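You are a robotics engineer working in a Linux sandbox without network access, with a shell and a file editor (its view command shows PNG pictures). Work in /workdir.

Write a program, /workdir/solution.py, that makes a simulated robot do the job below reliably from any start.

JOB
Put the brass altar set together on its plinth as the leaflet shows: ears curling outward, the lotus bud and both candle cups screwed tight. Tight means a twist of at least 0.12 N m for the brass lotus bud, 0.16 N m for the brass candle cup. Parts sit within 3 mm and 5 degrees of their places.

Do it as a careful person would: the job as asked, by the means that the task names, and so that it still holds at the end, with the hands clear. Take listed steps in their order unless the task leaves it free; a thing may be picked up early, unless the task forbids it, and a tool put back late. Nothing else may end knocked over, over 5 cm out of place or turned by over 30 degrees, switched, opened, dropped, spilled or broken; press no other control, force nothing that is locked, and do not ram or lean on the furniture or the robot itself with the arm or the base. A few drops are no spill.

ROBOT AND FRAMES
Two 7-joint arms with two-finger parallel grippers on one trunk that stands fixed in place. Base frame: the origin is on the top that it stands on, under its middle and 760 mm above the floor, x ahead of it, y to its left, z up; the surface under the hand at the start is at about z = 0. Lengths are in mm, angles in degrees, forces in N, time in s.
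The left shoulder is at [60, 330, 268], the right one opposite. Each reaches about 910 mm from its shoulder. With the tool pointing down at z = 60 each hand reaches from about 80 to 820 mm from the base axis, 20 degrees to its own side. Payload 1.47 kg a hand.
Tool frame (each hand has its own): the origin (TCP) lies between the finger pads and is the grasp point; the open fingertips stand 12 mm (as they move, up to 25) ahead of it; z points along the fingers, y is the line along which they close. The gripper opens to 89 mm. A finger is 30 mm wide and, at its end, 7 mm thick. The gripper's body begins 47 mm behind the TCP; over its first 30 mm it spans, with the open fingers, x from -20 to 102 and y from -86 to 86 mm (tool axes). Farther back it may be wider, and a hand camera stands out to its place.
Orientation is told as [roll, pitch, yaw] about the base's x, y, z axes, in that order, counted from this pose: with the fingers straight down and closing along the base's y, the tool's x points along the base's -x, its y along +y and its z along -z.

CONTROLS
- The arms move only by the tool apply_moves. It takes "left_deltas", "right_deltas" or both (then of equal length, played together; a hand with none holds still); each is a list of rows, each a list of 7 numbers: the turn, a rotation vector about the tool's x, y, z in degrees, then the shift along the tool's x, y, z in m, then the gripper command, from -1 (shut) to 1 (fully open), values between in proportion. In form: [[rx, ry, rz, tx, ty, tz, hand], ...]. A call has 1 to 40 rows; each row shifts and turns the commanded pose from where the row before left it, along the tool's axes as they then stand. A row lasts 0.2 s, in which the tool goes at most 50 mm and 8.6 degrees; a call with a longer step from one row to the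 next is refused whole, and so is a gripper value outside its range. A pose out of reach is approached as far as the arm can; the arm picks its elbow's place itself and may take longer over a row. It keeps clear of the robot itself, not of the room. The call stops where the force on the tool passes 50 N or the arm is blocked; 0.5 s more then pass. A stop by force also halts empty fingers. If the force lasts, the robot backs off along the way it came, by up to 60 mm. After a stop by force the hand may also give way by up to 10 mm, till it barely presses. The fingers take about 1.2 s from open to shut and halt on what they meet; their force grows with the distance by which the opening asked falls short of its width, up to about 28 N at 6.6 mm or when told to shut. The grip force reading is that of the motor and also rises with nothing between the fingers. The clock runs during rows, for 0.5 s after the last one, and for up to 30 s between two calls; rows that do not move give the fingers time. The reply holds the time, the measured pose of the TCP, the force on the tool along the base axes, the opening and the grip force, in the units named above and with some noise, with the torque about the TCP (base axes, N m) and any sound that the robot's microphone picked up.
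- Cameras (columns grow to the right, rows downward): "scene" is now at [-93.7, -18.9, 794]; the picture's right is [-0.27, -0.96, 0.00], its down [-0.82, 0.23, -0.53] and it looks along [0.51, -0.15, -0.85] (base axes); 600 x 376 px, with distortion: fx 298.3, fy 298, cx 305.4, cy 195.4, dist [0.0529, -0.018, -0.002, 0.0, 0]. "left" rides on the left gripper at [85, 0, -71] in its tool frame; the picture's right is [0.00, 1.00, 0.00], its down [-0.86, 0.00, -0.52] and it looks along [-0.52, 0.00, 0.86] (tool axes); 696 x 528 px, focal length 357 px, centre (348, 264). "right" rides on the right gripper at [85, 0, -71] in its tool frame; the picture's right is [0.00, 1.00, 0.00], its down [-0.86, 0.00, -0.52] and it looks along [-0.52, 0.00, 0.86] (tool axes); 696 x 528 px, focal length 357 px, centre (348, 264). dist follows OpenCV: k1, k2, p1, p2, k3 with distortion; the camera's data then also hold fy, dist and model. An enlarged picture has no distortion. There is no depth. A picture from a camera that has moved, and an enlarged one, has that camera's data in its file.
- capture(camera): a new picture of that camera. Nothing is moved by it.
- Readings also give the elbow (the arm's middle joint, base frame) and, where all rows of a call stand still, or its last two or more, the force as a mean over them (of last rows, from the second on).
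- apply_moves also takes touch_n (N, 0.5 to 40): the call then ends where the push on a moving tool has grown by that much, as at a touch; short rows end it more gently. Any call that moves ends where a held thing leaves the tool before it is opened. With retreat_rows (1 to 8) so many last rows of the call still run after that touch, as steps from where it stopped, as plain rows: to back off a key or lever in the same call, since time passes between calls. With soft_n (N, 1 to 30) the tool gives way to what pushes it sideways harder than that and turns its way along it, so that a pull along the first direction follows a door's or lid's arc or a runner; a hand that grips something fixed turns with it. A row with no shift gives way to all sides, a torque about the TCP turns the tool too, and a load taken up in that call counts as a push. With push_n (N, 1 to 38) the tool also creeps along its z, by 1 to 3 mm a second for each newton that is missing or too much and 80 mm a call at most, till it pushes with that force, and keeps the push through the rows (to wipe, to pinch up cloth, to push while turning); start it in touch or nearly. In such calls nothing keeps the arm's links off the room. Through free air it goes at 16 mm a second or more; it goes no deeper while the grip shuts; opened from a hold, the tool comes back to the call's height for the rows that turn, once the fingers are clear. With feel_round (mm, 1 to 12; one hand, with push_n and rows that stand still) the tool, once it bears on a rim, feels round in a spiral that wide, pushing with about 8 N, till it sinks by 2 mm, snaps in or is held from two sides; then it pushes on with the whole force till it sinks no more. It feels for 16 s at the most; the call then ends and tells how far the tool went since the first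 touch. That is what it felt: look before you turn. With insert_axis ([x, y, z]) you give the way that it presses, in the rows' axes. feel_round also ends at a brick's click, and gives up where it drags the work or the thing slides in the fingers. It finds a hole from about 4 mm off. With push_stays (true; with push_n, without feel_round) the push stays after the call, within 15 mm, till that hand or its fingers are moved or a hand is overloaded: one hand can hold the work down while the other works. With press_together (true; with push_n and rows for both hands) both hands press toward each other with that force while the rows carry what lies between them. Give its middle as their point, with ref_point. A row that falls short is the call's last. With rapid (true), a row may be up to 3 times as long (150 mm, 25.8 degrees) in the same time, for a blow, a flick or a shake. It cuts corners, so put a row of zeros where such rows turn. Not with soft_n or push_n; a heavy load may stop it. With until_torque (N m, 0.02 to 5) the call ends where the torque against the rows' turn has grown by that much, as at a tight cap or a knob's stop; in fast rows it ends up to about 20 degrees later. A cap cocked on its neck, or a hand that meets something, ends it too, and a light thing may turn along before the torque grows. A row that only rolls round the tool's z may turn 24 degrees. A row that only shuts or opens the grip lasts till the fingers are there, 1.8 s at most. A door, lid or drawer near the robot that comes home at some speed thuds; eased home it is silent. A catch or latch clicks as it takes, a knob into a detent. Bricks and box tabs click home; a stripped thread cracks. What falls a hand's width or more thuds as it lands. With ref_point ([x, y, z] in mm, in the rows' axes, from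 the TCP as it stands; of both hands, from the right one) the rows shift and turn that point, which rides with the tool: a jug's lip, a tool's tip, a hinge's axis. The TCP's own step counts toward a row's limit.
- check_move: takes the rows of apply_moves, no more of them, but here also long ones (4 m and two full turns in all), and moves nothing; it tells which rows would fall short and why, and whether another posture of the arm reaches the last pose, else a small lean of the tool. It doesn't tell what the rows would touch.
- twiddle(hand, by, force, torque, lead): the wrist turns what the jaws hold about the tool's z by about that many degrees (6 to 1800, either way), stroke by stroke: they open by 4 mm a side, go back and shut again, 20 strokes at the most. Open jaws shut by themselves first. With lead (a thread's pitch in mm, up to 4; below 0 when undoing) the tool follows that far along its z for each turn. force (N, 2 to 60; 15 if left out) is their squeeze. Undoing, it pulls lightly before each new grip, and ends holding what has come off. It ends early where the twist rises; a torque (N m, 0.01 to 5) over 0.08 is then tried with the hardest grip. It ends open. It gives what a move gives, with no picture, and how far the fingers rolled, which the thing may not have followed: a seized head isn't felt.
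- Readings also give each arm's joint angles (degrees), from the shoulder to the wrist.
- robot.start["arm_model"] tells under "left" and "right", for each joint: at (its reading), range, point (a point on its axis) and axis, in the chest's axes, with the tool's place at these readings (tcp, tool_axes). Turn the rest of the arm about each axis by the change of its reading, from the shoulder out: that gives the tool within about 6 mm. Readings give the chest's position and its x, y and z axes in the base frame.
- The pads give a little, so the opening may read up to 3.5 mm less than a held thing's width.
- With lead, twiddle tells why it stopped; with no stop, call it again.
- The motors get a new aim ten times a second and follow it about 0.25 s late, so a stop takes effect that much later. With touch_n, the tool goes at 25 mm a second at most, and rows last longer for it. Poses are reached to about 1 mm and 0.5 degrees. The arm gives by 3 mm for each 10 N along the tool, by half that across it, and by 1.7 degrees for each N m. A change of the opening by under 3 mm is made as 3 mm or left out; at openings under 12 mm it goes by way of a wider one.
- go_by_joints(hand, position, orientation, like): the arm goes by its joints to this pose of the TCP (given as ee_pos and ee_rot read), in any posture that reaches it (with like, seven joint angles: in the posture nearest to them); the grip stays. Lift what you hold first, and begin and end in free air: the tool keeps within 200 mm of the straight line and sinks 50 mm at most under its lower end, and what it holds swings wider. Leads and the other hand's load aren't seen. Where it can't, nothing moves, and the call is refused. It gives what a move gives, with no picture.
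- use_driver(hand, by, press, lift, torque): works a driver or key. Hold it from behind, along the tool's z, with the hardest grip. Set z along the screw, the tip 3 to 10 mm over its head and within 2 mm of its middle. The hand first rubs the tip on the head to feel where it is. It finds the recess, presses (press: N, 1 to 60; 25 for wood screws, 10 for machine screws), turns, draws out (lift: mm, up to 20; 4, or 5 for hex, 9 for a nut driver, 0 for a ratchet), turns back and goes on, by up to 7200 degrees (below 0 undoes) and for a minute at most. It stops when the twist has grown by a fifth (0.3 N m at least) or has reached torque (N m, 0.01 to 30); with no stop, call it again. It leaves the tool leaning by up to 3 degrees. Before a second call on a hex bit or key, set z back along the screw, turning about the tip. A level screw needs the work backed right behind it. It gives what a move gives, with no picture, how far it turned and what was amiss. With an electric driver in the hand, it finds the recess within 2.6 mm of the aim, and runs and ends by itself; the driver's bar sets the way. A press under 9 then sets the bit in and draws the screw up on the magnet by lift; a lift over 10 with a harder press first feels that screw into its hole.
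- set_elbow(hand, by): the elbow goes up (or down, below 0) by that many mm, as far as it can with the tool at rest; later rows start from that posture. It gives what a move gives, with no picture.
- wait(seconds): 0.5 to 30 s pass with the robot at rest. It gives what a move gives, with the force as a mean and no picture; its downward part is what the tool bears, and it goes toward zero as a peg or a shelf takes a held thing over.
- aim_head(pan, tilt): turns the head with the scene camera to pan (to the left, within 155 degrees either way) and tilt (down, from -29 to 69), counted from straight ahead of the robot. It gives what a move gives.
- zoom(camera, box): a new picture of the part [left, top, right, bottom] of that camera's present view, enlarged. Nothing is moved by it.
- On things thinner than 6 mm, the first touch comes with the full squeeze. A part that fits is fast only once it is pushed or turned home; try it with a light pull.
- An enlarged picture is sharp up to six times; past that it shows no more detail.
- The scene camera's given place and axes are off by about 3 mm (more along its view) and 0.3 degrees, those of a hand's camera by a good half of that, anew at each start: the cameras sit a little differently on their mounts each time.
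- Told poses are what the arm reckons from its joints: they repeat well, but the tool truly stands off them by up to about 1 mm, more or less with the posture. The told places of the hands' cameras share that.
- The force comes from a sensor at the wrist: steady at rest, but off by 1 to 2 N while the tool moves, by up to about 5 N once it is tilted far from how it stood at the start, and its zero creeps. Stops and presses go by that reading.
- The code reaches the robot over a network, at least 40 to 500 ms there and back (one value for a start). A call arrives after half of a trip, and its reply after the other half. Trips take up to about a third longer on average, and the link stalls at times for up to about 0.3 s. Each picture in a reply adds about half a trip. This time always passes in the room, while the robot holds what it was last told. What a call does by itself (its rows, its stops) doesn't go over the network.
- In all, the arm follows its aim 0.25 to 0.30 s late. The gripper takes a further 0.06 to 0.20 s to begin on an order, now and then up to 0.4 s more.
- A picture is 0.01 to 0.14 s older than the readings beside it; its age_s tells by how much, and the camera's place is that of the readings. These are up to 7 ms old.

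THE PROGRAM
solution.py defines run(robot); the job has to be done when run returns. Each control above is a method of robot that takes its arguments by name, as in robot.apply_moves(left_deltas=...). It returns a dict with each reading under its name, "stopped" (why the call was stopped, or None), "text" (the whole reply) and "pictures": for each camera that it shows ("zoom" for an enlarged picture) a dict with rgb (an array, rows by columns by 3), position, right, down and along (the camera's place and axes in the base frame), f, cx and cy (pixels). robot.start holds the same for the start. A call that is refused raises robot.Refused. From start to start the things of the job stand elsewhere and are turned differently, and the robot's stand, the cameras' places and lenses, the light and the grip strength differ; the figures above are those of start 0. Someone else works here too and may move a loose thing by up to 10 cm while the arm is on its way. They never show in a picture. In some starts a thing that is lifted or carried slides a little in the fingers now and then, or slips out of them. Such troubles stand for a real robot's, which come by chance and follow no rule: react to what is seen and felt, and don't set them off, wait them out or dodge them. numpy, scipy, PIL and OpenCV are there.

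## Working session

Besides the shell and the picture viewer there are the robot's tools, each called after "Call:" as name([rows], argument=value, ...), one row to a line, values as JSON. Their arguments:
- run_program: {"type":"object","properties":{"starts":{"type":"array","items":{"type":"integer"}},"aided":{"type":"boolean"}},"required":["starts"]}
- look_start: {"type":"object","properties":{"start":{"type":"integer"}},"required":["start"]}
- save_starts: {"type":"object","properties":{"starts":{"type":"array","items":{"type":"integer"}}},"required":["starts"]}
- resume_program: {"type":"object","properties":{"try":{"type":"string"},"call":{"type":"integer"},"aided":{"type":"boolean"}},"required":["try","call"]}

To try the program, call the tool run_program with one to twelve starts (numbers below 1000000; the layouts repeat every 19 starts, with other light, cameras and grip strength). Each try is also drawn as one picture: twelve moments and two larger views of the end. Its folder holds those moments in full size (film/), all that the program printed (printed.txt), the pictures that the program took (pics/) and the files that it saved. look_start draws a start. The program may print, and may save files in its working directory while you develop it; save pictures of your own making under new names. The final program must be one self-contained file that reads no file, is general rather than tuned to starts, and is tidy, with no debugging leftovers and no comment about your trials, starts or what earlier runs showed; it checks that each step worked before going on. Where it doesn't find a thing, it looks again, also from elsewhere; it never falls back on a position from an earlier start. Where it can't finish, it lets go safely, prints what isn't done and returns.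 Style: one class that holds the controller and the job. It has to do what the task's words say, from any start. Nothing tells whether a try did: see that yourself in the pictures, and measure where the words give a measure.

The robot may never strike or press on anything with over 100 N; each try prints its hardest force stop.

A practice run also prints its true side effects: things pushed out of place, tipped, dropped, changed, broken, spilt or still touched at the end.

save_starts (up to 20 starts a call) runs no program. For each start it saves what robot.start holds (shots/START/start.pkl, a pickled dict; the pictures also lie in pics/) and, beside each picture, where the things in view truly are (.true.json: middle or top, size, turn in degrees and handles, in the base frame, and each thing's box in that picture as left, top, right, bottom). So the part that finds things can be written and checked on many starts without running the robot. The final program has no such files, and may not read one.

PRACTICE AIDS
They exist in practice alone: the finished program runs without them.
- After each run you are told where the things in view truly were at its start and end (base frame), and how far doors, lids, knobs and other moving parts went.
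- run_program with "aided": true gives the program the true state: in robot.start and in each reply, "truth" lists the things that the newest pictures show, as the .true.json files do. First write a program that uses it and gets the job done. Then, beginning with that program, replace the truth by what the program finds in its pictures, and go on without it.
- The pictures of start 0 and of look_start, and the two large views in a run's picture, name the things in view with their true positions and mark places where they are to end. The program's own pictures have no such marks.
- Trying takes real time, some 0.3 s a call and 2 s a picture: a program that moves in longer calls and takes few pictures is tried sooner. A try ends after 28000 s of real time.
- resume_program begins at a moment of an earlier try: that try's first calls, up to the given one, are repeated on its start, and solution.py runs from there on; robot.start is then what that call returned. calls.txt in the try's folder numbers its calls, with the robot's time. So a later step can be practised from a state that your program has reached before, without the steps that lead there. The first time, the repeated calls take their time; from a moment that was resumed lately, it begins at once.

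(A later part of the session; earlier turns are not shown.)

```bash
cd /workdir; cat src/p3_motion.py; sed -n 1,330p src/p4_job.py
```

```text
# ---------------------------------------------------------------- reach and clearance

MARGINS = (2, 7, 14, 26)


def arm_of(model, chest):
    home = shift(*np.add(model['tcp'], chest))
    home[:3, :3] = Rotation.from_matrix(np.transpose(model['tool_axes'])).as_matrix()
    low, high = np.transpose(model['range'])
    low[3] = 28  # the elbow is straight about here
    low[6], high[6] = -185, 185  # the arm makes up the last degrees of roll with its elbow
    return Record(at=np.array(model['at']), low=low, high=high, home=home,
                  points=np.add(model['point'], chest), axes=unit(np.array(model['axis'])))


def forward(arm, joints):
    """For rows of joint angles: the tool's poses, and the place and axis of each joint."""
    poses, points, axes = np.tile(np.eye(4), (len(joints), 1, 1)), [], []
    for point, axis, angles in zip(arm.points, arm.axes, (joints - arm.at).T):
        points.append(poses[:, :3, :3] @ point + poses[:, :3, 3])
        axes.append(poses[:, :3, :3] @ axis)
        step = np.tile(np.eye(4), (len(joints), 1, 1))
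        step[:, :3, :3] = Rotation.from_rotvec(angles[:, None] * axis, degrees=True).as_matrix()
        step[:, :3, 3] = point - step[:, :3, :3] @ point
        poses = poses @ step
    return poses @ arm.home, np.stack(points, 1), np.stack(axes, 1)


def solve(arm, poses):
    """Joint angles with the elbow up for tool poses, and whether each pose is met."""
    poses = np.asarray(poses)
    joints = np.tile([0.0, 0, 0, 100, 0, 80, 0], (len(poses), 1))
    joints[:, 0] = heading(poses[:, :3, 3] - arm.points[0]) * arm.axes[0, 2]
    roll = inv(forward(arm, joints)[0]) @ poses
    joints[:, 6] = heading(roll[:, :2, 0] + roll[:, 1::-1, 1] * (1, -1)) * (arm.axes[6] @ arm.home[:3, 2])
    for _ in range(16):
        reached, points, axes = forward(arm, joints)
        miss = np.c_[(poses - reached)[:, :3, 3] / 300, np.radians(turn_of(poses @ inv(reached)))]
        slopes = np.dstack([np.cross(axes, reached[:, None, :3, 3] - points) / 300, axes])
        damped = slopes.transpose(0, 2, 1) @ slopes + 1e-4 * np.eye(6)
        step = np.degrees(slopes @ np.linalg.solve(damped, miss[..., None]))[..., 0]
        joints += step / np.maximum(1, abs(step).max(1, keepdims=True) / 20)
    joints[:, 6] = (joints[:, 6] + 180) % 360 - 180
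    return joints, norm(miss, axis=1) < 0.002


def strain(arm, poses):
    """A cost that grows toward the joints' limits and a straight wrist; infinite out of reach."""
    joints, met = solve(arm, poses)
    room = np.minimum(joints - arm.low, arm.high - joints)
    straight_wrist = np.clip(30 - joints[:, 5], 0, 30) * norm(np.asarray(poses)[:, :2, 2], axis=1) / 2
    cost = (np.maximum(30 - room, 0) ** 2).sum(1) / 60 + np.maximum(50 - room[:, 6], 0) / 10 + straight_wrist
    return np.where(met & (room.min(1) > 4) & (abs(joints[:, 4] + joints[:, 6]) < 185), cost, np.inf)


def relief(heights, things):
    """Maps of how high things stand, widened by each of the margins."""
    known = np.zeros(CELLS, np.float32)
    pieces = [moved(thing.pose, piece) for thing in things for piece in thing.shape.pieces]
    for piece in sorted(pieces, key=lambda p: p[:, 2].max()):
        fill(known, cell_of(piece), piece[:, 2].max())
    known = np.maximum(known, heights)
    discs = [cv2.getStructuringElement(cv2.MORPH_ELLIPSE, (int(margin / CELL) * 2 - 1,) * 2) for margin in MARGINS]
    return [cv2.dilate(known + np.float32(margin / 2) * (known > 0), disc) for margin, disc in zip(MARGINS, discs)]


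def swept(poses, points):
    """Points that ride with the tool, at each of its poses."""
    poses = np.asarray(poses, np.float32)
    return points.astype(np.float32) @ poses[:, :3, :3].transpose(0, 2, 1) + poses[:, None, :3, 3]


def intrusion(maps, points):
    """For each map and each row of points, how deep the deepest lies under the map."""
    column, row = np.moveaxis(np.clip(cell_of(points) + 0.5, 0, np.array(CELLS[::-1]) - 1).astype(int), -1, 0)
    return np.array([(heights[row, column] - points[..., 2]).max(-1) for heights in maps])


def crowding(maps, posts, points):
    """A cost that grows as rows of points come near things or the robot's own posts."""
    depths = intrusion(maps, points)
    cost = (30, 10, 4, 1.5) @ (depths > 0) + 5 * np.maximum(depths[0], 0)
    for at, radius, height in posts:
        gap = np.where(points[..., 2] < height, norm(points[..., :2] - at, axis=-1), np.inf).min(-1) - radius
        cost += np.where(gap < 8, np.inf, np.maximum(50 - gap, 0) / 3)
    return np.where(points[..., 2].min(-1) < 0.5, np.inf, cost)


def swing(arm, joints, start, goal):
    """Poses on an arc round the shoulder from start to goal, along which the wrist never rolls past its ends."""
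    roll, ends = 180 - (joints[4] + joints[6]) * arm.axes[0, 2], []
    for pose, slack in (start, 180), (goal, 15):
        out = pose[:3, 3] - arm.points[0]
        lean = unit(np.cross((0, 0, -1), pose[:3, 2])) * (180 - tilt_of(pose))
        rolls = (heading((turn(*-lean) @ pose)[:3, 1]) - 90 - heading(out)) % 360 + np.array([-360, 0, 360])
        roll = min(rolls[abs(rolls - 180) < 180 + slack], key=lambda other: abs(other - roll))
        ends.append([heading(out), norm(out[:2]), out[2], roll, *lean @ turn(0, 0, heading(out))[:3, :3]])
    count = int(max(abs(np.subtract(*ends)) / (3, 25, 25, 7, 7, 7, 7))) + 2
    return np.array([shift(*arm.points[0]) @ turn(0, 0, azimuth) @ shift(radius, 0, z) @ turn(*lean) @ tool_pose((0, 0, 0), yaw)
                     for azimuth, radius, z, yaw, *lean in np.linspace(*ends, count)])


# ---------------------------------------------------------------- the leaflet

# The band by which a part is held: its height and width, and the height of the fingertips.
HOLDS = {kind: Record(band=band, width=width, tips=tips) for kind, band, width, tips in (
    ('candlestick', 103.5, 24, 79), ('censer', 85, 58, 78.5), ('ear', 36, 6, 30), ('lid', 11, 58, 8.5),
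    ('bud', 18, 25, 10), ('pan', 10, 58, 3.5), ('cup', 30, 26, 21), ('lying ear', 38, 14, 30))}

# The steps in their order: what each part sits on, its pose there, and how deep the two overlap.
SEATS = {name: Record(kind=name.split()[-1], host=host, pose=pose, depth=depth) for name, host, pose, depth in (
    ('first candlestick', 'plinth', shift(-120, 0, 25), 7),
    ('second candlestick', 'plinth', shift(120, 0, 25), 7),
    ('censer', 'plinth', shift(0, 0, 25), 7),
    ('first ear', 'censer', shift(56.6, 0, 49), 16),
    ('second ear', 'censer', turn(0, 0, 180) @ shift(56.6, 0, 49), 16),
    ('lid', 'censer', shift(0, 0, 86), 7),
    ('bud', 'lid', shift(0, 0, 34.5), 10),
    ('first pan', 'first candlestick', shift(0, 0, 105.8), 17),
    ('second pan', 'second candlestick', shift(0, 0, 105.8), 17),
    ('first cup', 'first candlestick', shift(0, 0, 110), 13),
    ('second cup', 'second candlestick', shift(0, 0, 110), 13))}

# The twist that counts as tight, and the length of thread that has to be screwed down.
THREADS = {'bud': Record(twist=0.12, length=5.5), 'cup': Record(twist=0.16, length=4.5)}

EAR_SLOTS = shift(25.7, 0, 6), shift(-39.3, 0, 6)
FINGER_ROOM = 14
CRUISE = 330
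ATTEMPTS = 14


def symmetries(kind):
    """The turns that leave a thing looking the same."""
    count = 24 if kind in ROUND else 1 if kind == 'ear' else 2
    return [turn(0, 0, 360 * i / count) for i in range(count)]


def nearest_symmetric(thing, pose):
    """Of the poses in which a thing looks as it does, the one that is turned least from a pose."""
    return max((thing.pose @ spin for spin in symmetries(thing.kind)), key=lambda same: same[:3, 0] @ pose[:3, 0])


def top_grips(kind):
    """The tool's poses in a standing part's frame that hold it from straight above."""
    hold = HOLDS[kind]
    yaws = range(0, 360, 15 if kind in ROUND else 180)
    return [tool_pose((3 * (kind == 'ear'), 0, hold.tips + fingertip(hold.width)), yaw) for yaw in yaws]


def turning_grips(thing, level):
    """Leaning grips with which a loose part can be set down upright, nearer to upright, or as it lies.

    Each comes with the part's pose once it is turned, and with a cost.
    """
    hold, tilt = HOLDS.get(f'lying {thing.kind}', HOLDS[thing.kind]), tilt_of(thing.pose)
    band, skin = moved(thing.pose, (0, 0, hold.band)), hand_shape(hold.width).skin
    headings = [heading(thing.pose[:3, 2])] if 10 < tilt < 170 else range(0, 360 if tilt > 90 else 180, 20)
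    tilts = [0] + [left for left in (25, 45, 60, 85) if left < tilt - 70] + [tilt] if tilt > 10 else [tilt]
    for toward, left in product(headings, tilts):
        righting = turn(0, 0, toward) @ turn(0, left - tilt, 0) @ turn(0, 0, -toward) @ shift(*-band)
        righting = raised(righting, -moved(righting @ thing.pose, thing.shape.points)[:, 2].min())
        for yaw, lean in product((toward, toward + 180), range(-66, 67, 6)):
            tool = tool_pose(band, yaw, lean)
            ends = [raised(tool, -level), righting @ tool]
            if ends[1][2, 2] > -0.38:
                continue
            cost = left / 2 + sum(3 * (1 - end[2, 2] ** 2) for end in ends)
            if hold.width < np.ptp(thing.shape.points[:, 1]) - 2:  # the tips must also clear a wider belly
                ends.append(raised(inv(thing.pose) @ tool, 1.5 - hold.tips))
            offsets = np.arange(-8, 9)
            depths = [(end[2, 3] + offsets * end[2, 0] - 16 * abs(end[2, 0]) - 1.5) / max(-end[2, 2], 0.1) for end in ends]
            depths = np.minimum(np.min(depths, 0), 14 - abs(offsets) / 10)
            grip = shift(offsets[depths.argmax()], 0, depths.max() - fingertip(hold.width))
            if depths.max() > 2 and swept([end @ grip for end in ends[:2]], skin)[..., 2].min() > 1:
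                yield Record(grip=inv(thing.pose) @ tool @ grip, width=hold.width, turned=righting @ thing.pose,
                             cost=cost + 40 / depths.max(), shifts=left == tilt > 10)


# ---------------------------------------------------------------- the controller

class AltarBuilder:
    """Controls both arms and does the job. A step that fails raises RuntimeError and is tried anew."""

    def __init__(self, robot):
        self.robot, self.state = robot, dict(robot.start)
        self.hands = [Record(name=name, arm=arm_of(robot.start['arm_model'][name], robot.start['chest position']),
                             lens=view_of(robot.start['pictures'][name], np.eye(4)), side=side, opening=88,
                             mounts=[], correction=np.eye(4), calibrated=False)
                      for name, side in (('left', 1), ('right', -1))]
        self.hand = self.builder = self.hands[1]
        self.posts = [(hand.arm.points[0, :2], 60, 330) for hand in self.hands] + [((0, 0), 42, 95), ((0, 0), 16, 900)]
        self.heights = np.zeros(CELLS, np.float32)
        self.things, self.built, self.tight = [], {}, set()
        self.held, self.trying, self.failures = None, None, []

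    # ------------------------------------------------------------ moving

    def call(self, control, **arguments):
        reply = getattr(self.robot, control)(**arguments)
        self.state.update(reply)
        return reply

    def reading(self, name):
        return np.array(self.state[f'{self.hand.name}_{name}'])

    def tool(self):
        pose = shift(*self.reading('ee_pos'))
        pose[:3, :3] = Rotation.from_euler('xyz', self.reading('ee_rot'), degrees=True).as_matrix()
        return pose @ turn(0, 180, 0)

    def rows(self, poses, pace, sweep):
        """The rows that lead through poses, at most pace mm and sweep degrees each."""
        rows = []
        for last, pose in zip([self.tool(), *poses], poses):
            change = inv(last) @ pose
            count = int(max(norm(change[:3, 3]) / pace, norm(turn_of(change)) / sweep)) + 1
            spin, step = turn_of(change) / count, change[:3, 3] / count / 1000
            rows += [[*spin, *step @ turn(*i * spin)[:3, :3]] for i in range(count)]
        return rows

    def deltas(self, rows):
        grip = self.hand.opening / 44.5 - 1
        return {f'{self.hand.name}_deltas': [[*map(float, row), grip] for row in rows]}

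    def follow(self, poses, pace=45, sweep=8, **guard):
        """Moves the working hand through poses; tells whether a guard stopped it."""
        rows = self.rows(poses, pace, sweep) + [[0] * 6]
        for first in range(0, len(rows), 40):
            stopped = self.call('apply_moves', **self.deltas(rows[first:first + 40]), **guard)['stopped']
            if self.held and ('left the tool' in str(stopped) or self.reading('opening') < self.held.width - 3.5):
                kind, self.held, self.trying = self.held.thing.kind, None, None
                raise RuntimeError(f'the {kind} slipped out of the fingers')
            if stopped and not guard:
                raise RuntimeError(stopped)
            if stopped:
                return True
        return False

    def creep(self, goal, force=4):
        """Moves slowly to a pose; tells whether the hand touched something on the way."""
        return self.follow([goal], pace=5, sweep=3, touch_n=force)

    def settle(self, goal):
        """Creeps to a pose in free air, and corrects the place of the held part or the fingertips."""
        point = self.held.local[:3, 3] if self.held else (0, 0, 20)
        touched = self.creep(goal)
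        for _ in range(4):
            miss = moved(goal, point) - moved(self.tool(), point)
            if touched or norm(miss * (1, 1, 0.3 if self.held else 1.5)) < (0.35 if self.held else 0.9):
                break
            touched = self.creep(shift(*miss * 0.55) @ self.tool())
        if touched:
            raise RuntimeError('the hand touched something on its way')

    def open_to(self, opening):
        self.hand.opening = min(opening, 88)
        self.follow([])

    def jump(self, goal):
        """Goes to a high pose by the joints, which also brings the elbow up."""
        orientation = Rotation.from_matrix((goal @ turn(0, 180, 0))[:3, :3]).as_euler('xyz', degrees=True)
        stopped = self.call('go_by_joints', hand=self.hand.name, position=goal[:3, 3].tolist(),
                            orientation=orientation.tolist(), like=solve(self.hand.arm, [goal])[0][0].tolist())['stopped']
        if stopped:
            raise RuntimeError(stopped)

    def around_shoulder(self, azimuth, radius, z):
        return moved(shift(*self.hand.arm.points[0, :2], z) @ turn(0, 0, azimuth), (radius, 0, 0))

    def hub(self, pose):
        """A high pose in easy reach, near a pose and facing as it does."""
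        out = (pose[:3, 3] - self.hand.arm.points[0])[:2]
        roll = np.clip((heading(pose[:3, 1]) - 90 - heading(out)) % 360, 25, 335)
        return tool_pose(self.around_shoulder(heading(out), np.clip(norm(out), 280, 520), CRUISE), heading(out) + roll)

    def outer_points(self):
        """The skin of the working hand and of what it holds, in the tool frame."""
        skin = hand_shape(round(float(self.reading('opening')))).skin
        return np.vstack([skin, moved(self.held.local, self.held.thing.shape.points[::3])]) if self.held else skin

    def standing(self):
        return [thing for thing in self.things if not (self.held and thing is self.held.thing)]

    def beside(self, thing):
        return [other for other in self.standing() if other is not thing]

    def loose(self):
        return [thing for thing in self.standing() if not any(thing is other for other in self.built.values())]

    def headroom(self, poses):
        """How far each pose has to rise to clear everything, and any loose thing that was moved under it."""
        points = swept(poses, self.outer_points())
        tallest = max([30] + [moved(thing.pose, thing.shape.points)[:, 2].max() for thing in self.loose()])
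        return np.maximum(intrusion(relief(self.heights, self.standing())[-1:], points)[0],
                          tallest - points[..., 2].min(1)) + 10

    def cruise(self, goal):
        """Rises, swings over everything as the joints would, and comes down to a pose as far as is clear."""
        start = self.tool()
        goal = raised(goal, max(self.headroom([goal])[0], 0))
        path = swing(self.hand.arm, self.reading('joint angles'), start, goal)
        needed = path[:, 2, 3] + self.headroom(path)
        path[:, 2, 3] = np.maximum(path[:, 2, 3], min(needed.max(), CRUISE + 90))
        pace = 25 if self.held else 45
        if path[0, 2, 3] > start[2, 3] + 3:
            self.follow(path[:1], pace)
        self.follow([*path[1:], goal], pace)
        if norm((self.tool() - goal)[:3, 3]) > 12 or norm(turn_of(inv(goal) @ self.tool())) > 5:
            raise RuntimeError('the arm fell short of a pose')

    def travel(self, goal):
        """Goes over a pose; on a long way an empty hand also takes up a good posture."""
        if not self.held and norm((goal - self.tool())[:2, 3]) > 130:
            self.cruise(self.hub(self.tool()))
            self.jump(self.hub(goal))
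        self.cruise(goal)

    def approach(self, goal):
        """Goes over a pose and creeps straight down to it."""
        self.cruise(goal)
        over = raised(goal, (self.tool() - goal)[2, 3])
        if norm((over - self.tool())[:3, 3]) > 2:
            self.follow([over])
        if self.creep(goal, 5):
            raise RuntimeError('the hand touched something on its way down')

    def park(self):
        if self.tool()[2, 3] < CRUISE - 10:
            self.cruise(self.hub(self.tool()))
        azimuth = 60 * self.hand.side
        self.jump(tool_pose(self.around_shoulder(azimuth, 300, 420), azimuth + 180))

    def use(self, hand):
        """Makes a hand the working one, with the other out of its way."""
        if hand is not self.hand:
            self.park()
            self.hand = hand
        if not hand.calibrated:
            self.calibrate([])

    # ------------------------------------------------------------ seeing

    def look(self, at=None, half=0):
        """A view of the working hand's camera; enlarged to half mm round a point, if one is given."""
        hand, tool = self.hand, self.tool()
        if at is None:
            picture = self.robot.capture(camera=hand.name)['pictures'][hand.name]
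        else:
            hand.lens.pose = tool @ twist(np.mean(hand.mounts, 0))
            size = np.array(hand.lens.rgb.shape[1::-1])
            reach = size * np.clip(half * hand.lens.f / norm(at - hand.lens.pose[:3, 3]) / size[1], 1 / 12, 0.499)
            middle = np.clip(project(hand.lens, at), reach, size - reach)
            box = np.clip(np.r_[middle - reach, middle + reach], 0, np.r_[size, size])
            picture = self.robot.zoom(camera=hand.name, box=box.tolist())['pictures']['zoom']
        view = view_of(picture, hand.correction)
        mount = inv(tool) @ view.told
        hand.mounts.append(np.r_[mount[:3, 3], turn_of(mount)])
        view.hand, view.tool = hand, view.told @ inv(twist(np.mean(hand.mounts, 0)))
        view.blinds = [Record(shape=hand_shape(round(float(self.reading('opening')))).fingers, pose=view.tool)]
        view.held = [thing_of(self.held.thing.kind, view.tool @ self.held.local)] if self.held else []
        view.blind = silhouette(view, view.blinds + view.held, 8)
        view.blind[-30:] = True
        return view

    def sweep(self, hand, azimuths, radius):
        self.hand, views = hand, []
        for azimuth in hand.side * np.array(azimuths):
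            self.jump(tool_pose(self.around_shoulder(azimuth, radius, 420), azimuth + 180, -25))
            views.append(self.look())
        hand.tone = table_tone(views)
        for view in views:
            view.materials = materials(view, hand.tone)
        return views

    def calibrate(self, views):
        """Finds the true place of the working hand's camera by turning the hand over the plinth."""
        hand, at = self.hand, middle_of(self.built['plinth'])
        views = [view for view in views if view.hand is hand]
        facing = heading(at - hand.arm.points[0]) + 180
        self.jump(self.hub(tool_pose(at, facing)))
        for z, roll in (270, -110), (270, 0), (270, 110), (160, 110), (160, 0), (160, -110):
            self.cruise(tool_pose((*at[:2], z), facing + roll))
            views.append(self.look(at + (0, 0, 16), 75))
        plinth = thing_of('plinth', self.built['plinth'].pose)
        for view in views:
            view.blinds = view.blinds + [thing for thing in self.things if thing.kind != 'plinth']
        hand.correction, hand.calibrated = fit_camera(views, [plinth]), True
        self.move_thing(self.built['plinth'], plinth.pose)

    def level_at(self, at):
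        """The height of what a loose thing at a place rests on."""
        for thing in self.things:
            if thing.shape.material != 'brass':
                x, y, z = thing.shape.points.max(0)
                if (abs(moved(inv(thing.pose), (*at[:2], 0))[:2]) < (x, y)).all():
                    return z
        return 0

    def add(self, kind, pose, host=None):
        thing = thing_of(kind, pose)
        thing.host, thing.sure = host, host is not None or len(look_alikes(kind)) == 1
        self.things.append(thing)
        return thing

    def move_thing(self, thing, pose):
        """Notes a thing's new pose; what sits on it goes along."""
        for other in self.things:
            if other.host is thing:
                self.move_thing(other, pose @ inv(thing.pose) @ other.pose)
        thing.pose = pose

    def survey(self, attempt):
        """Looks the table over from above, from other places at each attempt, and finds all things anew."""
        builder, helper = sorted(self.hands, key=lambda hand: hand is not self.builder)
        for self.hand in helper, builder:
            self.hand.opening = 88
            self.follow([raised(self.tool(), max(CRUISE + 70 - self.tool()[2, 3], 0))])
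        self.park()
        wide = attempt % 3 == 2
        views = self.sweep(helper, (-70, -35, 0, 35, 70) if wide else (-70, -35), 430)
        self.park()
        views += self.sweep(builder, range((75, 60, 100)[attempt % 3], -81, -30), (430, 400, 480)[attempt % 3])
        self.find_things(views)
        self.heights = carve(views, self.things)
        for at, radius, _ in self.posts:
            cv2.circle(self.heights, cell_of(at).astype(int).tolist(), int((radius + 40) / CELL), 0, -1)
        if not builder.calibrated:
            self.calibrate(views)
        self.builder = min(self.hands, key=lambda hand: max(norm(middle_of(thing) - hand.arm.points[0]) for thing in self.things))
```

```bash
cd /workdir; sed -n 331,720p src/p4_job.py; cat dev/tail.py dev/resume.py
```

```text
    def find_things(self, views):
        found = detect(views, [], ['plinth'], lambda at: 0)
        if not found:
            raise RuntimeError('the plinth is not in sight')
        for hand in sorted(self.hands, key=lambda hand: hand is not self.builder):
            own, plinth = [view for view in views if view.hand is hand], thing_of('plinth', found[0].pose)
            fit_camera(own, [plinth])
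            if hand is self.builder:
                found[0].pose = plinth.pose
            for view in own:
                view.pose = found[0].pose @ inv(plinth.pose) @ view.pose
        before, self.things = self.built, []
        pose = nearest_symmetric(found[0], before.get('plinth', found[0]).pose)
        self.built = {'plinth': self.add('plinth', pose)}
        for name, seat in SEATS.items():
            if name in before and seat.host in self.built:
                thing = thing_of(seat.kind, pose @ inv(before['plinth'].pose) @ before[name].pose)
                if (support(views, thing, []) or 0) > 0.4:
                    self.built[name] = self.add(seat.kind, thing.pose, self.built[seat.host])
        self.tight &= set(self.built)
        wanted = [seat.kind for name, seat in SEATS.items() if name not in self.built]
        for block in detect(views, self.things, ['block'], lambda at: 0):
            block = self.add('block', block.pose)
            ears = [thing_of('ear', block.pose @ flip @ slot) for flip in symmetries('block') for slot in EAR_SLOTS]
            shares = np.array([support(views, ear, []) or 0 for ear in ears])
            for i in shares.argmax(), shares.argmax() ^ 1:
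                if shares[i] > 0.3 and 'ear' in wanted:
                    wanted.remove('ear')
                    self.add('ear', ears[i].pose, block)
        for thing in detect(views, self.things, wanted, self.level_at):
            self.add(thing.kind, thing.pose)

    def measure(self, thing, views, enough=0.55, keep=True):
        """Fits a standing thing to close views; tells whether it was where it should be."""
        if thing.host or thing.kind not in HOLDS:
            yaw = 0.01 if thing.kind in ROUND else 3
            result = Record(kind=thing.kind, **vars(fit(thing, views, self.beside(thing), (4, 4, 0.5, 0.1, 0.1, yaw))))
        else:
            result = identify(views, thing, self.beside(thing), self.level_at(middle_of(thing)))
        if result.match >= enough and keep:
            thing.kind, thing.shape, thing.sure = result.kind, SHAPES[result.kind], True
            self.move_thing(thing, result.pose)
        return result.match >= enough

    def measure_held(self, view):
        """Finds how the held part lies in the fingers, in case it slid."""
        thing = thing_of(self.held.thing.kind, view.tool @ self.held.local)
        view = Record(**{**vars(view), 'held': []})
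        sway = 1.5 if thing.kind == 'candlestick' else 0.1
        firm = fit(thing, [view], self.standing(), (1, 0.5, 0.1, 0.05, sway, 0.2), view.tool, (3, 2, 1, 1))
        slid = fit(thing, [view], self.standing(), (6, 0.5, 6, 0.1, 6, 0.2), view.tool, (9, 7, 5, 3, 2, 1, 1))
        best = slid if slid.match > firm.match + 0.1 else firm
        if best.match > 0.55:
            self.held.local = inv(view.tool) @ best.pose
        return best.match > 0.55

    def lookout(self, at, facing, ahead=0, gap=55, lean=0):
        """The best pose from which the working hand looks down on a point, about toward one of the headings."""
        yaws, offsets, rise = np.transpose(list(product(range(0, 360, 15), (-60, -30, 0, 30, 60), (0, 110))))
        points = self.outer_points()
        poses = np.array([tool_pose(at, yaw, lean) @ shift(-offset, 0, -gap - points[:, 2].max())
                          for yaw, offset in zip(yaws, offsets)])
        rise = np.maximum(self.headroom(poses), rise)
        poses[:, 2, 3] += rise
        costs = (self.effort(self.hand, poses, points, relief(self.heights, self.standing())) + rise / 20
                 + abs(offsets - ahead) / 10 + np.min([abs((yaws - yaw + 180) % 360 - 180) for yaw in facing], 0) / 12)
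        if np.isinf(costs.min()):
            raise RuntimeError('a place cannot be looked at from close by')
        return poses[costs.argmin()]

    def search(self, thing):
        """Looks from high up for a thing that was moved."""
        across = heading(thing.pose[:3, 1] * np.sign(thing.pose[:3, 1] @ (self.hand.arm.points[0] - middle_of(thing))))
        self.cruise(self.hub(tool_pose(middle_of(thing), across)))
        view = self.look()
        view.materials = materials(view, self.hand.tone)
        found = detect([view], self.beside(thing), [thing.kind], lambda at: 0)
        if not found or norm(middle_of(found[0]) - middle_of(thing)) > 160:
            raise RuntimeError(f'the {thing.kind} is not where it was')
        self.move_thing(thing, found[0].pose if thing.kind in HOLDS else nearest_symmetric(found[0], thing.pose))

    def examine(self, thing, at=None, facing=None):
        """Measures a thing from close above a point of it, following it if it was moved; gives the view."""
        at = np.r_[thing.shape.middle[:2], thing.shape.points[:, 2].max()] if at is None else at
        for _ in range(3):
            point = moved(thing.pose, at) if tilt_of(thing.pose) < 10 else middle_of(thing)
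            if thing.kind == 'ear' and thing.host:
                facing = heading(thing.pose[:3, 1]), heading(-thing.pose[:3, 1])
            flat = thing.kind == 'plinth'
            self.travel(self.lookout(point, facing or [heading(self.hand.arm.points[0] - point)], 60 * flat))
            view = self.look(point, 85) if flat else self.look(middle_of(thing), thing.shape.radius * 0.8 + 14)
            if self.measure(thing, [view]):
                return view
            base = thing
            while base.host:
                base = base.host
            self.search(base)
        raise RuntimeError(f'the {thing.kind} cannot be made out')

    # ------------------------------------------------------------ planning

    def effort(self, hand, poses, points, maps):
        """The cost of tool poses: strain, crowding, and nearness to poses that failed before."""
        poses = np.asarray(poses)
        costs = strain(hand.arm, poses)
        fine = np.isfinite(costs)
        if fine.any():
            costs[fine] += crowding(maps, self.posts, swept(poses[fine], points))
        for failed in self.failures:
            costs += 8 * (norm((poses - failed)[:, :3] * (1, 1, 1, 0.015), axis=(1, 2)) < 0.7)
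        return costs

    def plan(self, thing, options, goals):
        """The cheapest hand, grip and goal for a thing; goals gives an option's poses for it and their costs."""
        maps = relief(self.heights, self.beside(thing))
        best = Record(cost=150)
        for hand in sorted(self.hands, key=lambda hand: hand is not self.builder) if options else ():
            skin = np.vstack([hand_shape(options[0].width + room).skin for room in (0, FINGER_ROOM)])
            costs = self.effort(hand, [thing.pose @ option.grip for option in options], skin, maps)
            costs += [option.cost + 40 * (hand is not self.builder) for option in options]
            for i in np.argsort(costs)[:16]:
                if costs[i] < best.cost:
                    poses, extra = goals(options[i])
                    totals = costs[i] + extra + self.effort(hand, poses @ options[i].grip, skin, maps)
                    if totals.min() < best.cost:
                        best = Record(cost=totals.min(), hand=hand, grip=options[i].grip, width=options[i].width,
                                      goal=poses[totals.argmin()])
        return best if best.cost < 150 else None

    def plan_seating(self, thing, seat):
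        """Plans to take a part straight to its seat; of lying parts, only an ear can go that way."""
        if tilt_of(thing.pose) < 10:
            options = [Record(grip=grip, width=HOLDS[thing.kind].width, cost=0) for grip in top_grips(thing.kind)]
        elif thing.kind == 'ear':
            options = [option for option in turning_grips(thing, self.level_at(middle_of(thing))) if not option.shifts]
        else:
            return None
        places = np.array([self.built[seat.host].pose @ seat.pose @ spin for spin in symmetries(thing.kind)])
        return self.plan(thing, options, lambda _: (places, norm(turn_of(inv(thing.pose) @ places), axis=1) / 200))

    def free_places(self, thing, maps):
        """Frames on free spots of the table in easy reach, and their costs for a thing."""
        shoulder = shift(*self.builder.arm.points[0, :2], 0)
        spots = np.array([moved(shoulder @ turn(0, 0, azimuth), (radius, 0, 0))
                          for azimuth in range(-70, 71, 5) for radius in range(290, 561, 30)])
        room = ndimage.distance_transform_edt(maps[0] == 0)[tuple(cell_of(spots).astype(int).T[::-1])] * CELL
        costs = norm(spots - middle_of(thing), axis=1) / 80 + np.maximum(thing.shape.radius + 50 - room, 0) / 3
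        chosen = []
        for i in np.argsort(costs):
            if len(chosen) < 10 and all(norm(spots[i] - spots[j]) > 65 for j in chosen):
                chosen.append(i)
        costs[room < thing.shape.radius + 10] = np.inf
        places = np.array([shift(*spots[i]) @ turn(0, 0, yaw) for i in chosen for yaw in range(0, 360, 20)])
        return places, np.repeat(costs[chosen], 18) + norm(turn_of(places), axis=1) / 100

    def plan_standing(self, thing):
        """Plans to stand a part on a free spot, or to lay it there so that it can be stood up next."""
        maps = relief(self.heights, self.beside(thing))
        places, extra = self.free_places(thing, maps)
        options = sorted(turning_grips(thing, self.level_at(middle_of(thing))), key=lambda option: option.cost)

        def goals(option):
            poses, skin = places @ option.turned, hand_shape(option.width + FINGER_ROOM).skin
            return poses, extra + (self.effort(self.builder, poses @ options[0].grip, skin, maps) if option.shifts else 0)

        return self.plan(thing, [option for option in options if option.shifts or thing.kind != 'ear'], goals)

    # ------------------------------------------------------------ handling

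    def reach_for(self, thing, plan, view):
        """Brings the open fingers round a thing, and looks once more that it is between them."""
        self.open_to(plan.width + FINGER_ROOM)
        self.approach(raised(thing.pose @ plan.grip, 6))
        near = self.look(middle_of(thing), thing.shape.radius * 0.8 + 10)
        spread = (2, 2, 0.5, 0.1, 0.1, 0.01 if thing.kind in ROUND and tilt_of(thing.pose) < 10 else 2)
        if fit(thing, [near], self.beside(thing), spread, reaches=(3, 2, 1)).match < 0.45:
            return False
        thing.pose = fit(thing, [view, near], self.beside(thing), spread, reaches=(2, 1, 1)).pose
        self.settle(thing.pose @ plan.grip)
        return True

    def pick(self, thing, plan):
        self.open_to(0)
        if abs(self.reading('opening') - plan.width) > 3:
            raise RuntimeError(f'the fingers missed the {thing.kind}')
        local = inv(self.tool()) @ thing.pose
        local[1, 3] -= moved(local, (0, 0, HOLDS[thing.kind].band))[1]
        self.held, thing.host = Record(thing=thing, local=local, width=plan.width), None
        self.follow([raised(self.tool(), 22)], pace=4)

    def set_down(self, goal):
        """Lowers the held part to the table and lets go of it."""
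        thing, width, goal = self.held.thing, self.held.width, goal @ inv(self.held.local)
        self.approach(raised(goal, 15))
        if not self.creep(raised(goal, -8), 3):
            raise RuntimeError(f'the {thing.kind} did not meet the table')
        thing.pose, self.held = goal @ self.held.local, None
        self.open_to(width + FINGER_ROOM)

    def hover(self, seat, plan):
        """Brings the held part just over its seat, measuring both; gives the part's place on its host."""
        thing, host = self.held.thing, self.built[seat.host]
        entry = seat.pose[:3, 3] + (0, 0, seat.depth)
        across = heading(self.built['plinth'].pose[:3, 1])
        facing = [heading((plan.goal @ plan.grip)[:3, 1]) - 90] if seat.host == 'plinth' else [across, across + 180]
        for _ in range(3):
            view = self.examine(host, entry, facing)
            self.measure_held(self.look(moved(self.tool() @ self.held.local, thing.shape.middle), thing.shape.radius))
            places = np.array([seat.pose @ spin for spin in symmetries(thing.kind)])
            poses = host.pose @ places @ inv(self.held.local)
            costs = self.effort(self.hand, poses, hand_shape(plan.width + FINGER_ROOM).skin, relief(self.heights, self.standing()))
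            best = np.argmin(costs + norm(turn_of(inv(self.tool()) @ poses), axis=1) / 60)
            if costs[best] > 120:
                raise RuntimeError(f'the seat of the {thing.kind} is out of reach')
            self.approach(raised(poses[best], seat.depth + 12))
            near = self.look(moved(host.pose, entry if seat.host == 'plinth' else (entry + host.shape.middle) / 2), 75)
            if self.measure(host, [near], 0.4, False) and self.measure(host, [view, near]):
                self.measure_held(near)
                return places[best]
        raise RuntimeError(f'the {host.kind} does not stay in its place')

    def insert(self, name, plan):
        """Puts the held part into its seat, feeling for it if need be, and checks by touch that it is down."""
        seat, thing = SEATS[name], self.held.thing
        host, rest = self.built[seat.host], THREADS[thing.kind].length if thing.kind in THREADS else 0

        def height():
            return (self.tool() @ self.held.local - host.pose @ seat.pose)[2, 3]

        for attempt in range(6):
            if attempt % 2 == 0:
                place = self.hover(seat, plan)
            self.settle(raised(host.pose @ place @ inv(self.held.local), seat.depth + 3))
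            self.creep(raised(self.tool(), rest - 4 - height()), 3.5)
            if attempt and height() > seat.depth - 2.5:
                self.call('apply_moves', **self.deltas([[0] * 6] * 3), push_n=5, feel_round=1 + attempt,
                          insert_axis=(-self.tool()[2, :3]).tolist())
            if height() < seat.depth - 2.5 and self.creep(raised(self.tool(), rest - 6 - height()), 6) and height() < rest + 2:
                self.built[name], thing.host, thing.pose, self.held = thing, host, host.pose @ place, None
                return
            self.follow([raised(self.tool(), seat.depth + 5 - height())], pace=3)
        raise RuntimeError(f'the {thing.kind} does not go into its seat')

    def tighten(self, thing):
        """Turns a screwed part while pressing it down, so that its base cannot spin; gives the twist."""
        self.open_to(0)
        unloaded = self.tool()
        zero = self.reading('wrist_torque')[2]
        self.call('apply_moves', **self.deltas([[0] * 6] * 8), push_n=14)
        twists = []
        for _ in range(5):
            self.call('apply_moves', **self.deltas([[0, 0, 2, 0, 0, 0]] * 4))
            twists.append(self.reading('wrist_torque')[2] - zero)
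        self.call('apply_moves', **self.deltas([[0] * 6] * 6), push_n=1)
        self.open_to(HOLDS[thing.kind].width + FINGER_ROOM)
        return np.sort(twists)[-2]

    def screw(self, name):
        thing = self.built[name]
        for attempt in range(5):
            self.call('twiddle', hand=self.hand.name, by=720 if attempt else 1440, lead=1)
            if self.tighten(thing) >= THREADS[thing.kind].twist + 0.02:
                self.tight.add(name)
                return
        raise RuntimeError(f'the {name} does not get tight')

    # ------------------------------------------------------------ the job

    def choose(self, kind):
        """The loose thing that most likely is a part of this kind."""
        found = [thing for thing in self.loose() if thing.kind == kind or thing.kind in look_alikes(kind) and not thing.sure]
        if not found:
            raise RuntimeError(f'no {kind} is in sight')
        return min(found, key=lambda thing: (
            thing.kind != kind, sum(norm(pose[:2, 3] - middle_of(thing)[:2]) < 40 for pose in self.failures),
            not thing.sure))

    def mount(self, name):
        """Brings a part to its seat, first standing it up within reach if need be."""
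        seat, stood = SEATS[name], None
        for _ in range(8):
            thing = self.choose(seat.kind)
            self.use(self.builder)
            view = self.examine(thing)
            if thing.kind != seat.kind:
                continue
            plan = seating = self.plan_seating(thing, seat)
            if not seating or seating.cost > 38 and thing is not stood:
                plan, stood = self.plan_standing(thing) or seating, thing
            if not plan:
                self.failures.append(shift(*middle_of(thing)))
                raise RuntimeError(f'the {thing.kind} cannot be gripped where it lies')
            self.trying = thing.pose @ plan.grip
            if plan.hand is not self.hand:
                self.use(plan.hand)
                self.travel(self.trying)
            if not self.reach_for(thing, plan, view):
                continue
            self.pick(thing, plan)
            self.trying = plan.goal @ plan.grip
            if plan is seating:
                self.insert(name, plan)
                if seat.kind not in THREADS:
                    self.open_to(plan.width + FINGER_ROOM)
                return
            self.set_down(plan.goal)
        raise RuntimeError(f'the {seat.kind} does not stay where it can be taken')

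    def return_to(self, name):
        """Brings the fingers round a part that sits on its stud."""
        thing = self.built[name]
        self.use(self.builder)
        self.examine(thing.host, SEATS[name].pose[:3, 3] + (0, 0, 45))
        plan = self.plan_seating(thing, SEATS[name])
        if not plan or plan.hand is not self.hand:
            raise RuntimeError(f'the {name} is out of reach')
        self.open_to(plan.width + FINGER_ROOM)
        self.approach(raised(thing.pose @ plan.grip, 8))
        self.settle(raised(thing.pose @ plan.grip, 2))

    def inspect(self):
        """Looks at the finished set from both sides and checks that each part is in its place."""
        plinth, views = self.built['plinth'], []
        self.open_to(88)
        for side in (1, -1):
            at = moved(plinth.pose, (0, 0, 110))
            self.travel(self.lookout(at, [heading(side * plinth.pose[:3, 1])], 30, 190, 30))
            views.append(self.look(at, 135))
        for name, seat in SEATS.items():
            thing = self.built[name]
            result = fit(thing, views, self.beside(thing), (3, 3, 3, 1, 1, 0.01 if thing.kind in ROUND else 1))
            if result.match < 0.4 or norm((result.pose - thing.pose)[:3, 3]) > 3:
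                del self.built[name]
                raise RuntimeError(f'the {name} is not in its place')

    def put_aside(self):
        """Sets the held part down on a free spot, the way up that it is held."""
        thing, maps = self.held.thing, relief(self.heights, self.standing())
        thing.pose = self.tool() @ self.held.local
        places, costs = self.free_places(thing, maps)
        goals = places @ resting(thing.kind, turn_of(thing.pose), 0, (0, 0, 0))
        self.set_down(goals[np.argmin(costs + self.effort(self.hand, goals @ inv(self.held.local),
                                                          hand_shape(self.held.width + FINGER_ROOM).skin, maps))])

    def let_go(self):
        """Sets down what the working hand still holds, opens it and lifts it clear."""
        with suppress(RuntimeError, self.robot.Refused):
            if self.held:
                self.put_aside()
        with suppress(RuntimeError, self.robot.Refused):
            if self.held:
                self.creep(raised(self.tool(), -self.tool()[2, 3]))
        self.held = None
        with suppress(RuntimeError, self.robot.Refused):
            if self.hand.opening == 0:
                self.open_to(float(self.reading('opening')) + FINGER_ROOM)
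            self.cruise(self.hub(self.tool()))

    def unfinished(self):
        return [name for name, seat in SEATS.items()
                if name not in self.built or seat.kind in THREADS and name not in self.tight]

    def run(self):
        for attempt in range(ATTEMPTS):
            try:
                self.survey(attempt)
                for name in self.unfinished():
                    if name in self.built:
                        self.return_to(name)
                    else:
                        self.mount(name)
                    if SEATS[name].kind in THREADS:
                        self.screw(name)
                    self.trying = None
                self.inspect()
                break
            except (RuntimeError, self.robot.Refused) as trouble:
                print(f'Trouble: {trouble}.')
                if self.trying is not None:
                    self.failures.append(self.trying)
                self.let_go()
        with suppress(RuntimeError, self.robot.Refused):
            self.park()
        print(f'Not done: {", ".join(self.unfinished())}.' if self.unfinished() else 'The altar set is put together.')


def run(robot):
    AltarBuilder(robot).run()


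# ================================================================ development only
import pickle, time, traceback, sys
np.set_printoptions(precision=2, suppress=True, linewidth=250)
_log = None
ATTEMPTS = 4
def LOG(*a):
    print(*a, file=_log); _log.flush()
six = lambda T: np.r_[T[:3, 3], turn_of(T)]
_fit, _identify = fit, identify
_quiet = [0]
def fit(thing, views, others, spread, frame=None, reaches=(6, 4, 2, 1, 1)):
    r = _fit(thing, views, others, spread, frame, reaches)
    if not _quiet[0]:
        F = np.eye(4) if frame is None else frame
        LOG('      fit', sys._getframe(1).f_code.co_name, thing.kind, [getattr(v, 'n', -1) for v in views], f'm={r.match:.2f} n={r.count} sw={getattr(r, "swell", 0):.2f} d=', (r.pose - thing.pose)[:3, 3] @ F[:3, :3], turn_of(r.pose @ inv(thing.pose)) @ F[:3, :3], 'at', r.pose[:3, 3])
    return r
def identify(views, guess, others, level):
    _quiet[0] = 1; r = _identify(views, guess, others, level); _quiet[0] = 0
    LOG('      identify', guess.kind, '->', r.kind, [v.n for v in views], f'm={r.match:.2f} n={r.count} sw={getattr(r, "swell", 0):.2f} tilt={tilt_of(r.pose):.0f} mid', moved(r.pose, SHAPES[r.kind].middle), 'was', middle_of(guess))
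    return r
class Dev(AltarBuilder):
    n = 0; calls = 0; seen = []; depth = 0
    def call(self, control, **a):
        try: r = super().call(control, **a)
        except Exception as e: LOG('   REFUSED', control, {k: v for k, v in a.items() if 'deltas' not in k}, e); raise
        finally: self.calls += 1
        h = self.hand.name; s = self.state
        extra = [l for l in r['text'].split('\n') if not l.startswith(('left_', 'right_', 'chest', 'head', 't:', 'stops so', 'right joints allow', 'left joints allow'))]
        rows = len(a.get(h + '_deltas', []))
        LOG(f"   #{self.calls} t={s['t']} {control[:5]}{rows}", *[f'{k}={v}' for k, v in a.items() if isinstance(v, (int, float))], h[0], 'p', *s[h+'_ee_pos'], 'r', *s[h+'_ee_rot'], 'F', *s[h+'_wrist_force'], 'Tz', s[h+'_wrist_torque'][2], 'w', s[h+'_opening'], 'q', *[round(x) for x in s[h+'_joint angles']], *[e.replace('stopped in row', 'STOP').replace('; the commanded pose is now the measured one', '').replace('the force on the tool changed by as much as was asked', 'touch')[:150] for e in extra])
        return r
    def look(self, at=None, half=0):
        v = super().look(at, half); self.n += 1; self.calls += 1; v.n = self.n
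        truth = self.robot.last.get('truth', [])
        news = [t for t in truth if not any(o['name'] == t['name'] and norm(np.subtract(o['centre'], t['centre'])) < 1.5 and abs(o['tilt'] - t['tilt']) < 2 for o in self.seen)]
        LOG(f'    look {self.n} #{self.calls}', *([f"[{t['name'].split()[-1]} {t['centre']} y{t['yaw']} t{t['tilt']}]" for t in news] if self.things else []))
        self.seen += news
        pic = list(self.robot.last['pictures'].values())[0]
        cv2.imwrite(f'v{self.n:03d}.png', pic['rgb'][..., ::-1])
        pickle.dump(dict(pic={k: x for k, x in pic.items() if k != 'rgb'}, corr=self.hand.correction, tool=v.tool, hand=self.hand.name, w=float(self.reading('opening')), truth=truth,
                         things=[(t.kind, t.pose) for t in self.standing()], held=[(t.kind, t.pose) for t in v.held], tone=getattr(self.hand, 'tone', None)), open(f'v{self.n:03d}.pkl', 'wb'))
        return v
def _wrap(name):
    base = getattr(AltarBuilder, name)
    def f(self, *a, **k):
        LOG(' ' * self.depth + '>' + name, *[getattr(x, 'kind', x) for x in a if isinstance(x, (str, int)) or hasattr(x, 'kind')], f'real={time.time() - self.t0:.0f}')
        if name in ('mount', 'survey', 'screw', 'inspect'):
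            pickle.dump({k: v for k, v in vars(self).items() if k not in ('robot', 'state', 'survey')}, open(f'{name}_{self.calls}.pkl', 'wb'))
        try: r = base(self, *a, **k)
        except RuntimeError as e: LOG('   !!', name, e); raise
        if name == 'plan': LOG('      plan', r and (round(r.cost, 1), r.hand.name, 'lean', round(180 - tilt_of(a[0].pose @ r.grip)), round(180 - tilt_of(r.goal @ r.grip)), 'goal', r.goal[:3, 3], solve(r.hand.arm, [a[0].pose @ r.grip, r.goal @ r.grip])[0].round().tolist()))
        if name == 'calibrate': LOG('      correction', six(self.hand.correction))
        if name == 'survey': LOG('      things', [(t.kind, middle_of(t).round().tolist(), round(tilt_of(t.pose))) for t in self.things], list(self.built))
        if name == 'tighten': LOG('      twist', r)
        return r
    setattr(Dev, name, f)
for _n in 'survey calibrate mount examine search plan pick hover insert set_down screw tighten release let_go inspect'.split():
    if hasattr(AltarBuilder, _n): _wrap(_n)
class Spy:
    def __init__(s, r): s.r = r; s.start = r.start; s.Refused = r.Refused
    def __getattr__(s, n):
        def f(**a): s.last = getattr(s.r, n)(**a); return s.last
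        return f
def run(robot):
    global _log
    _log = open('log.txt', 'w')
    if robot.start['t'] > 0:
        d = Dev.__new__(Dev); vars(d).update(pickle.load(open(RESUME, 'rb'))); d.robot = Spy(robot); d.state = dict(robot.start); d.trying = None
        s0 = pickle.load(open('/workdir/shots/0/start.pkl', 'rb'))
        for h in d.hands:
            if not hasattr(h, 'lens'): h.lens = view_of(s0['pictures'][h.name], np.eye(4))
        d.call('wait', seconds=0.5)
        d.survey = lambda attempt: attempt and Dev.survey(d, attempt)
        if 'survey' in RESUME: del d.survey
    else: d = Dev(Spy(robot))
    d.t0 = time.time()
    try: d.run()
    except Exception: LOG(traceback.format_exc()); print(traceback.format_exc()[-500:])
    print('real', round(time.time() - d.t0), 'sim', d.state['t'], 'looks', d.n)
RESUME='/workdir/runs/015_start0/state_135.pkl'; ATTEMPTS=1
```

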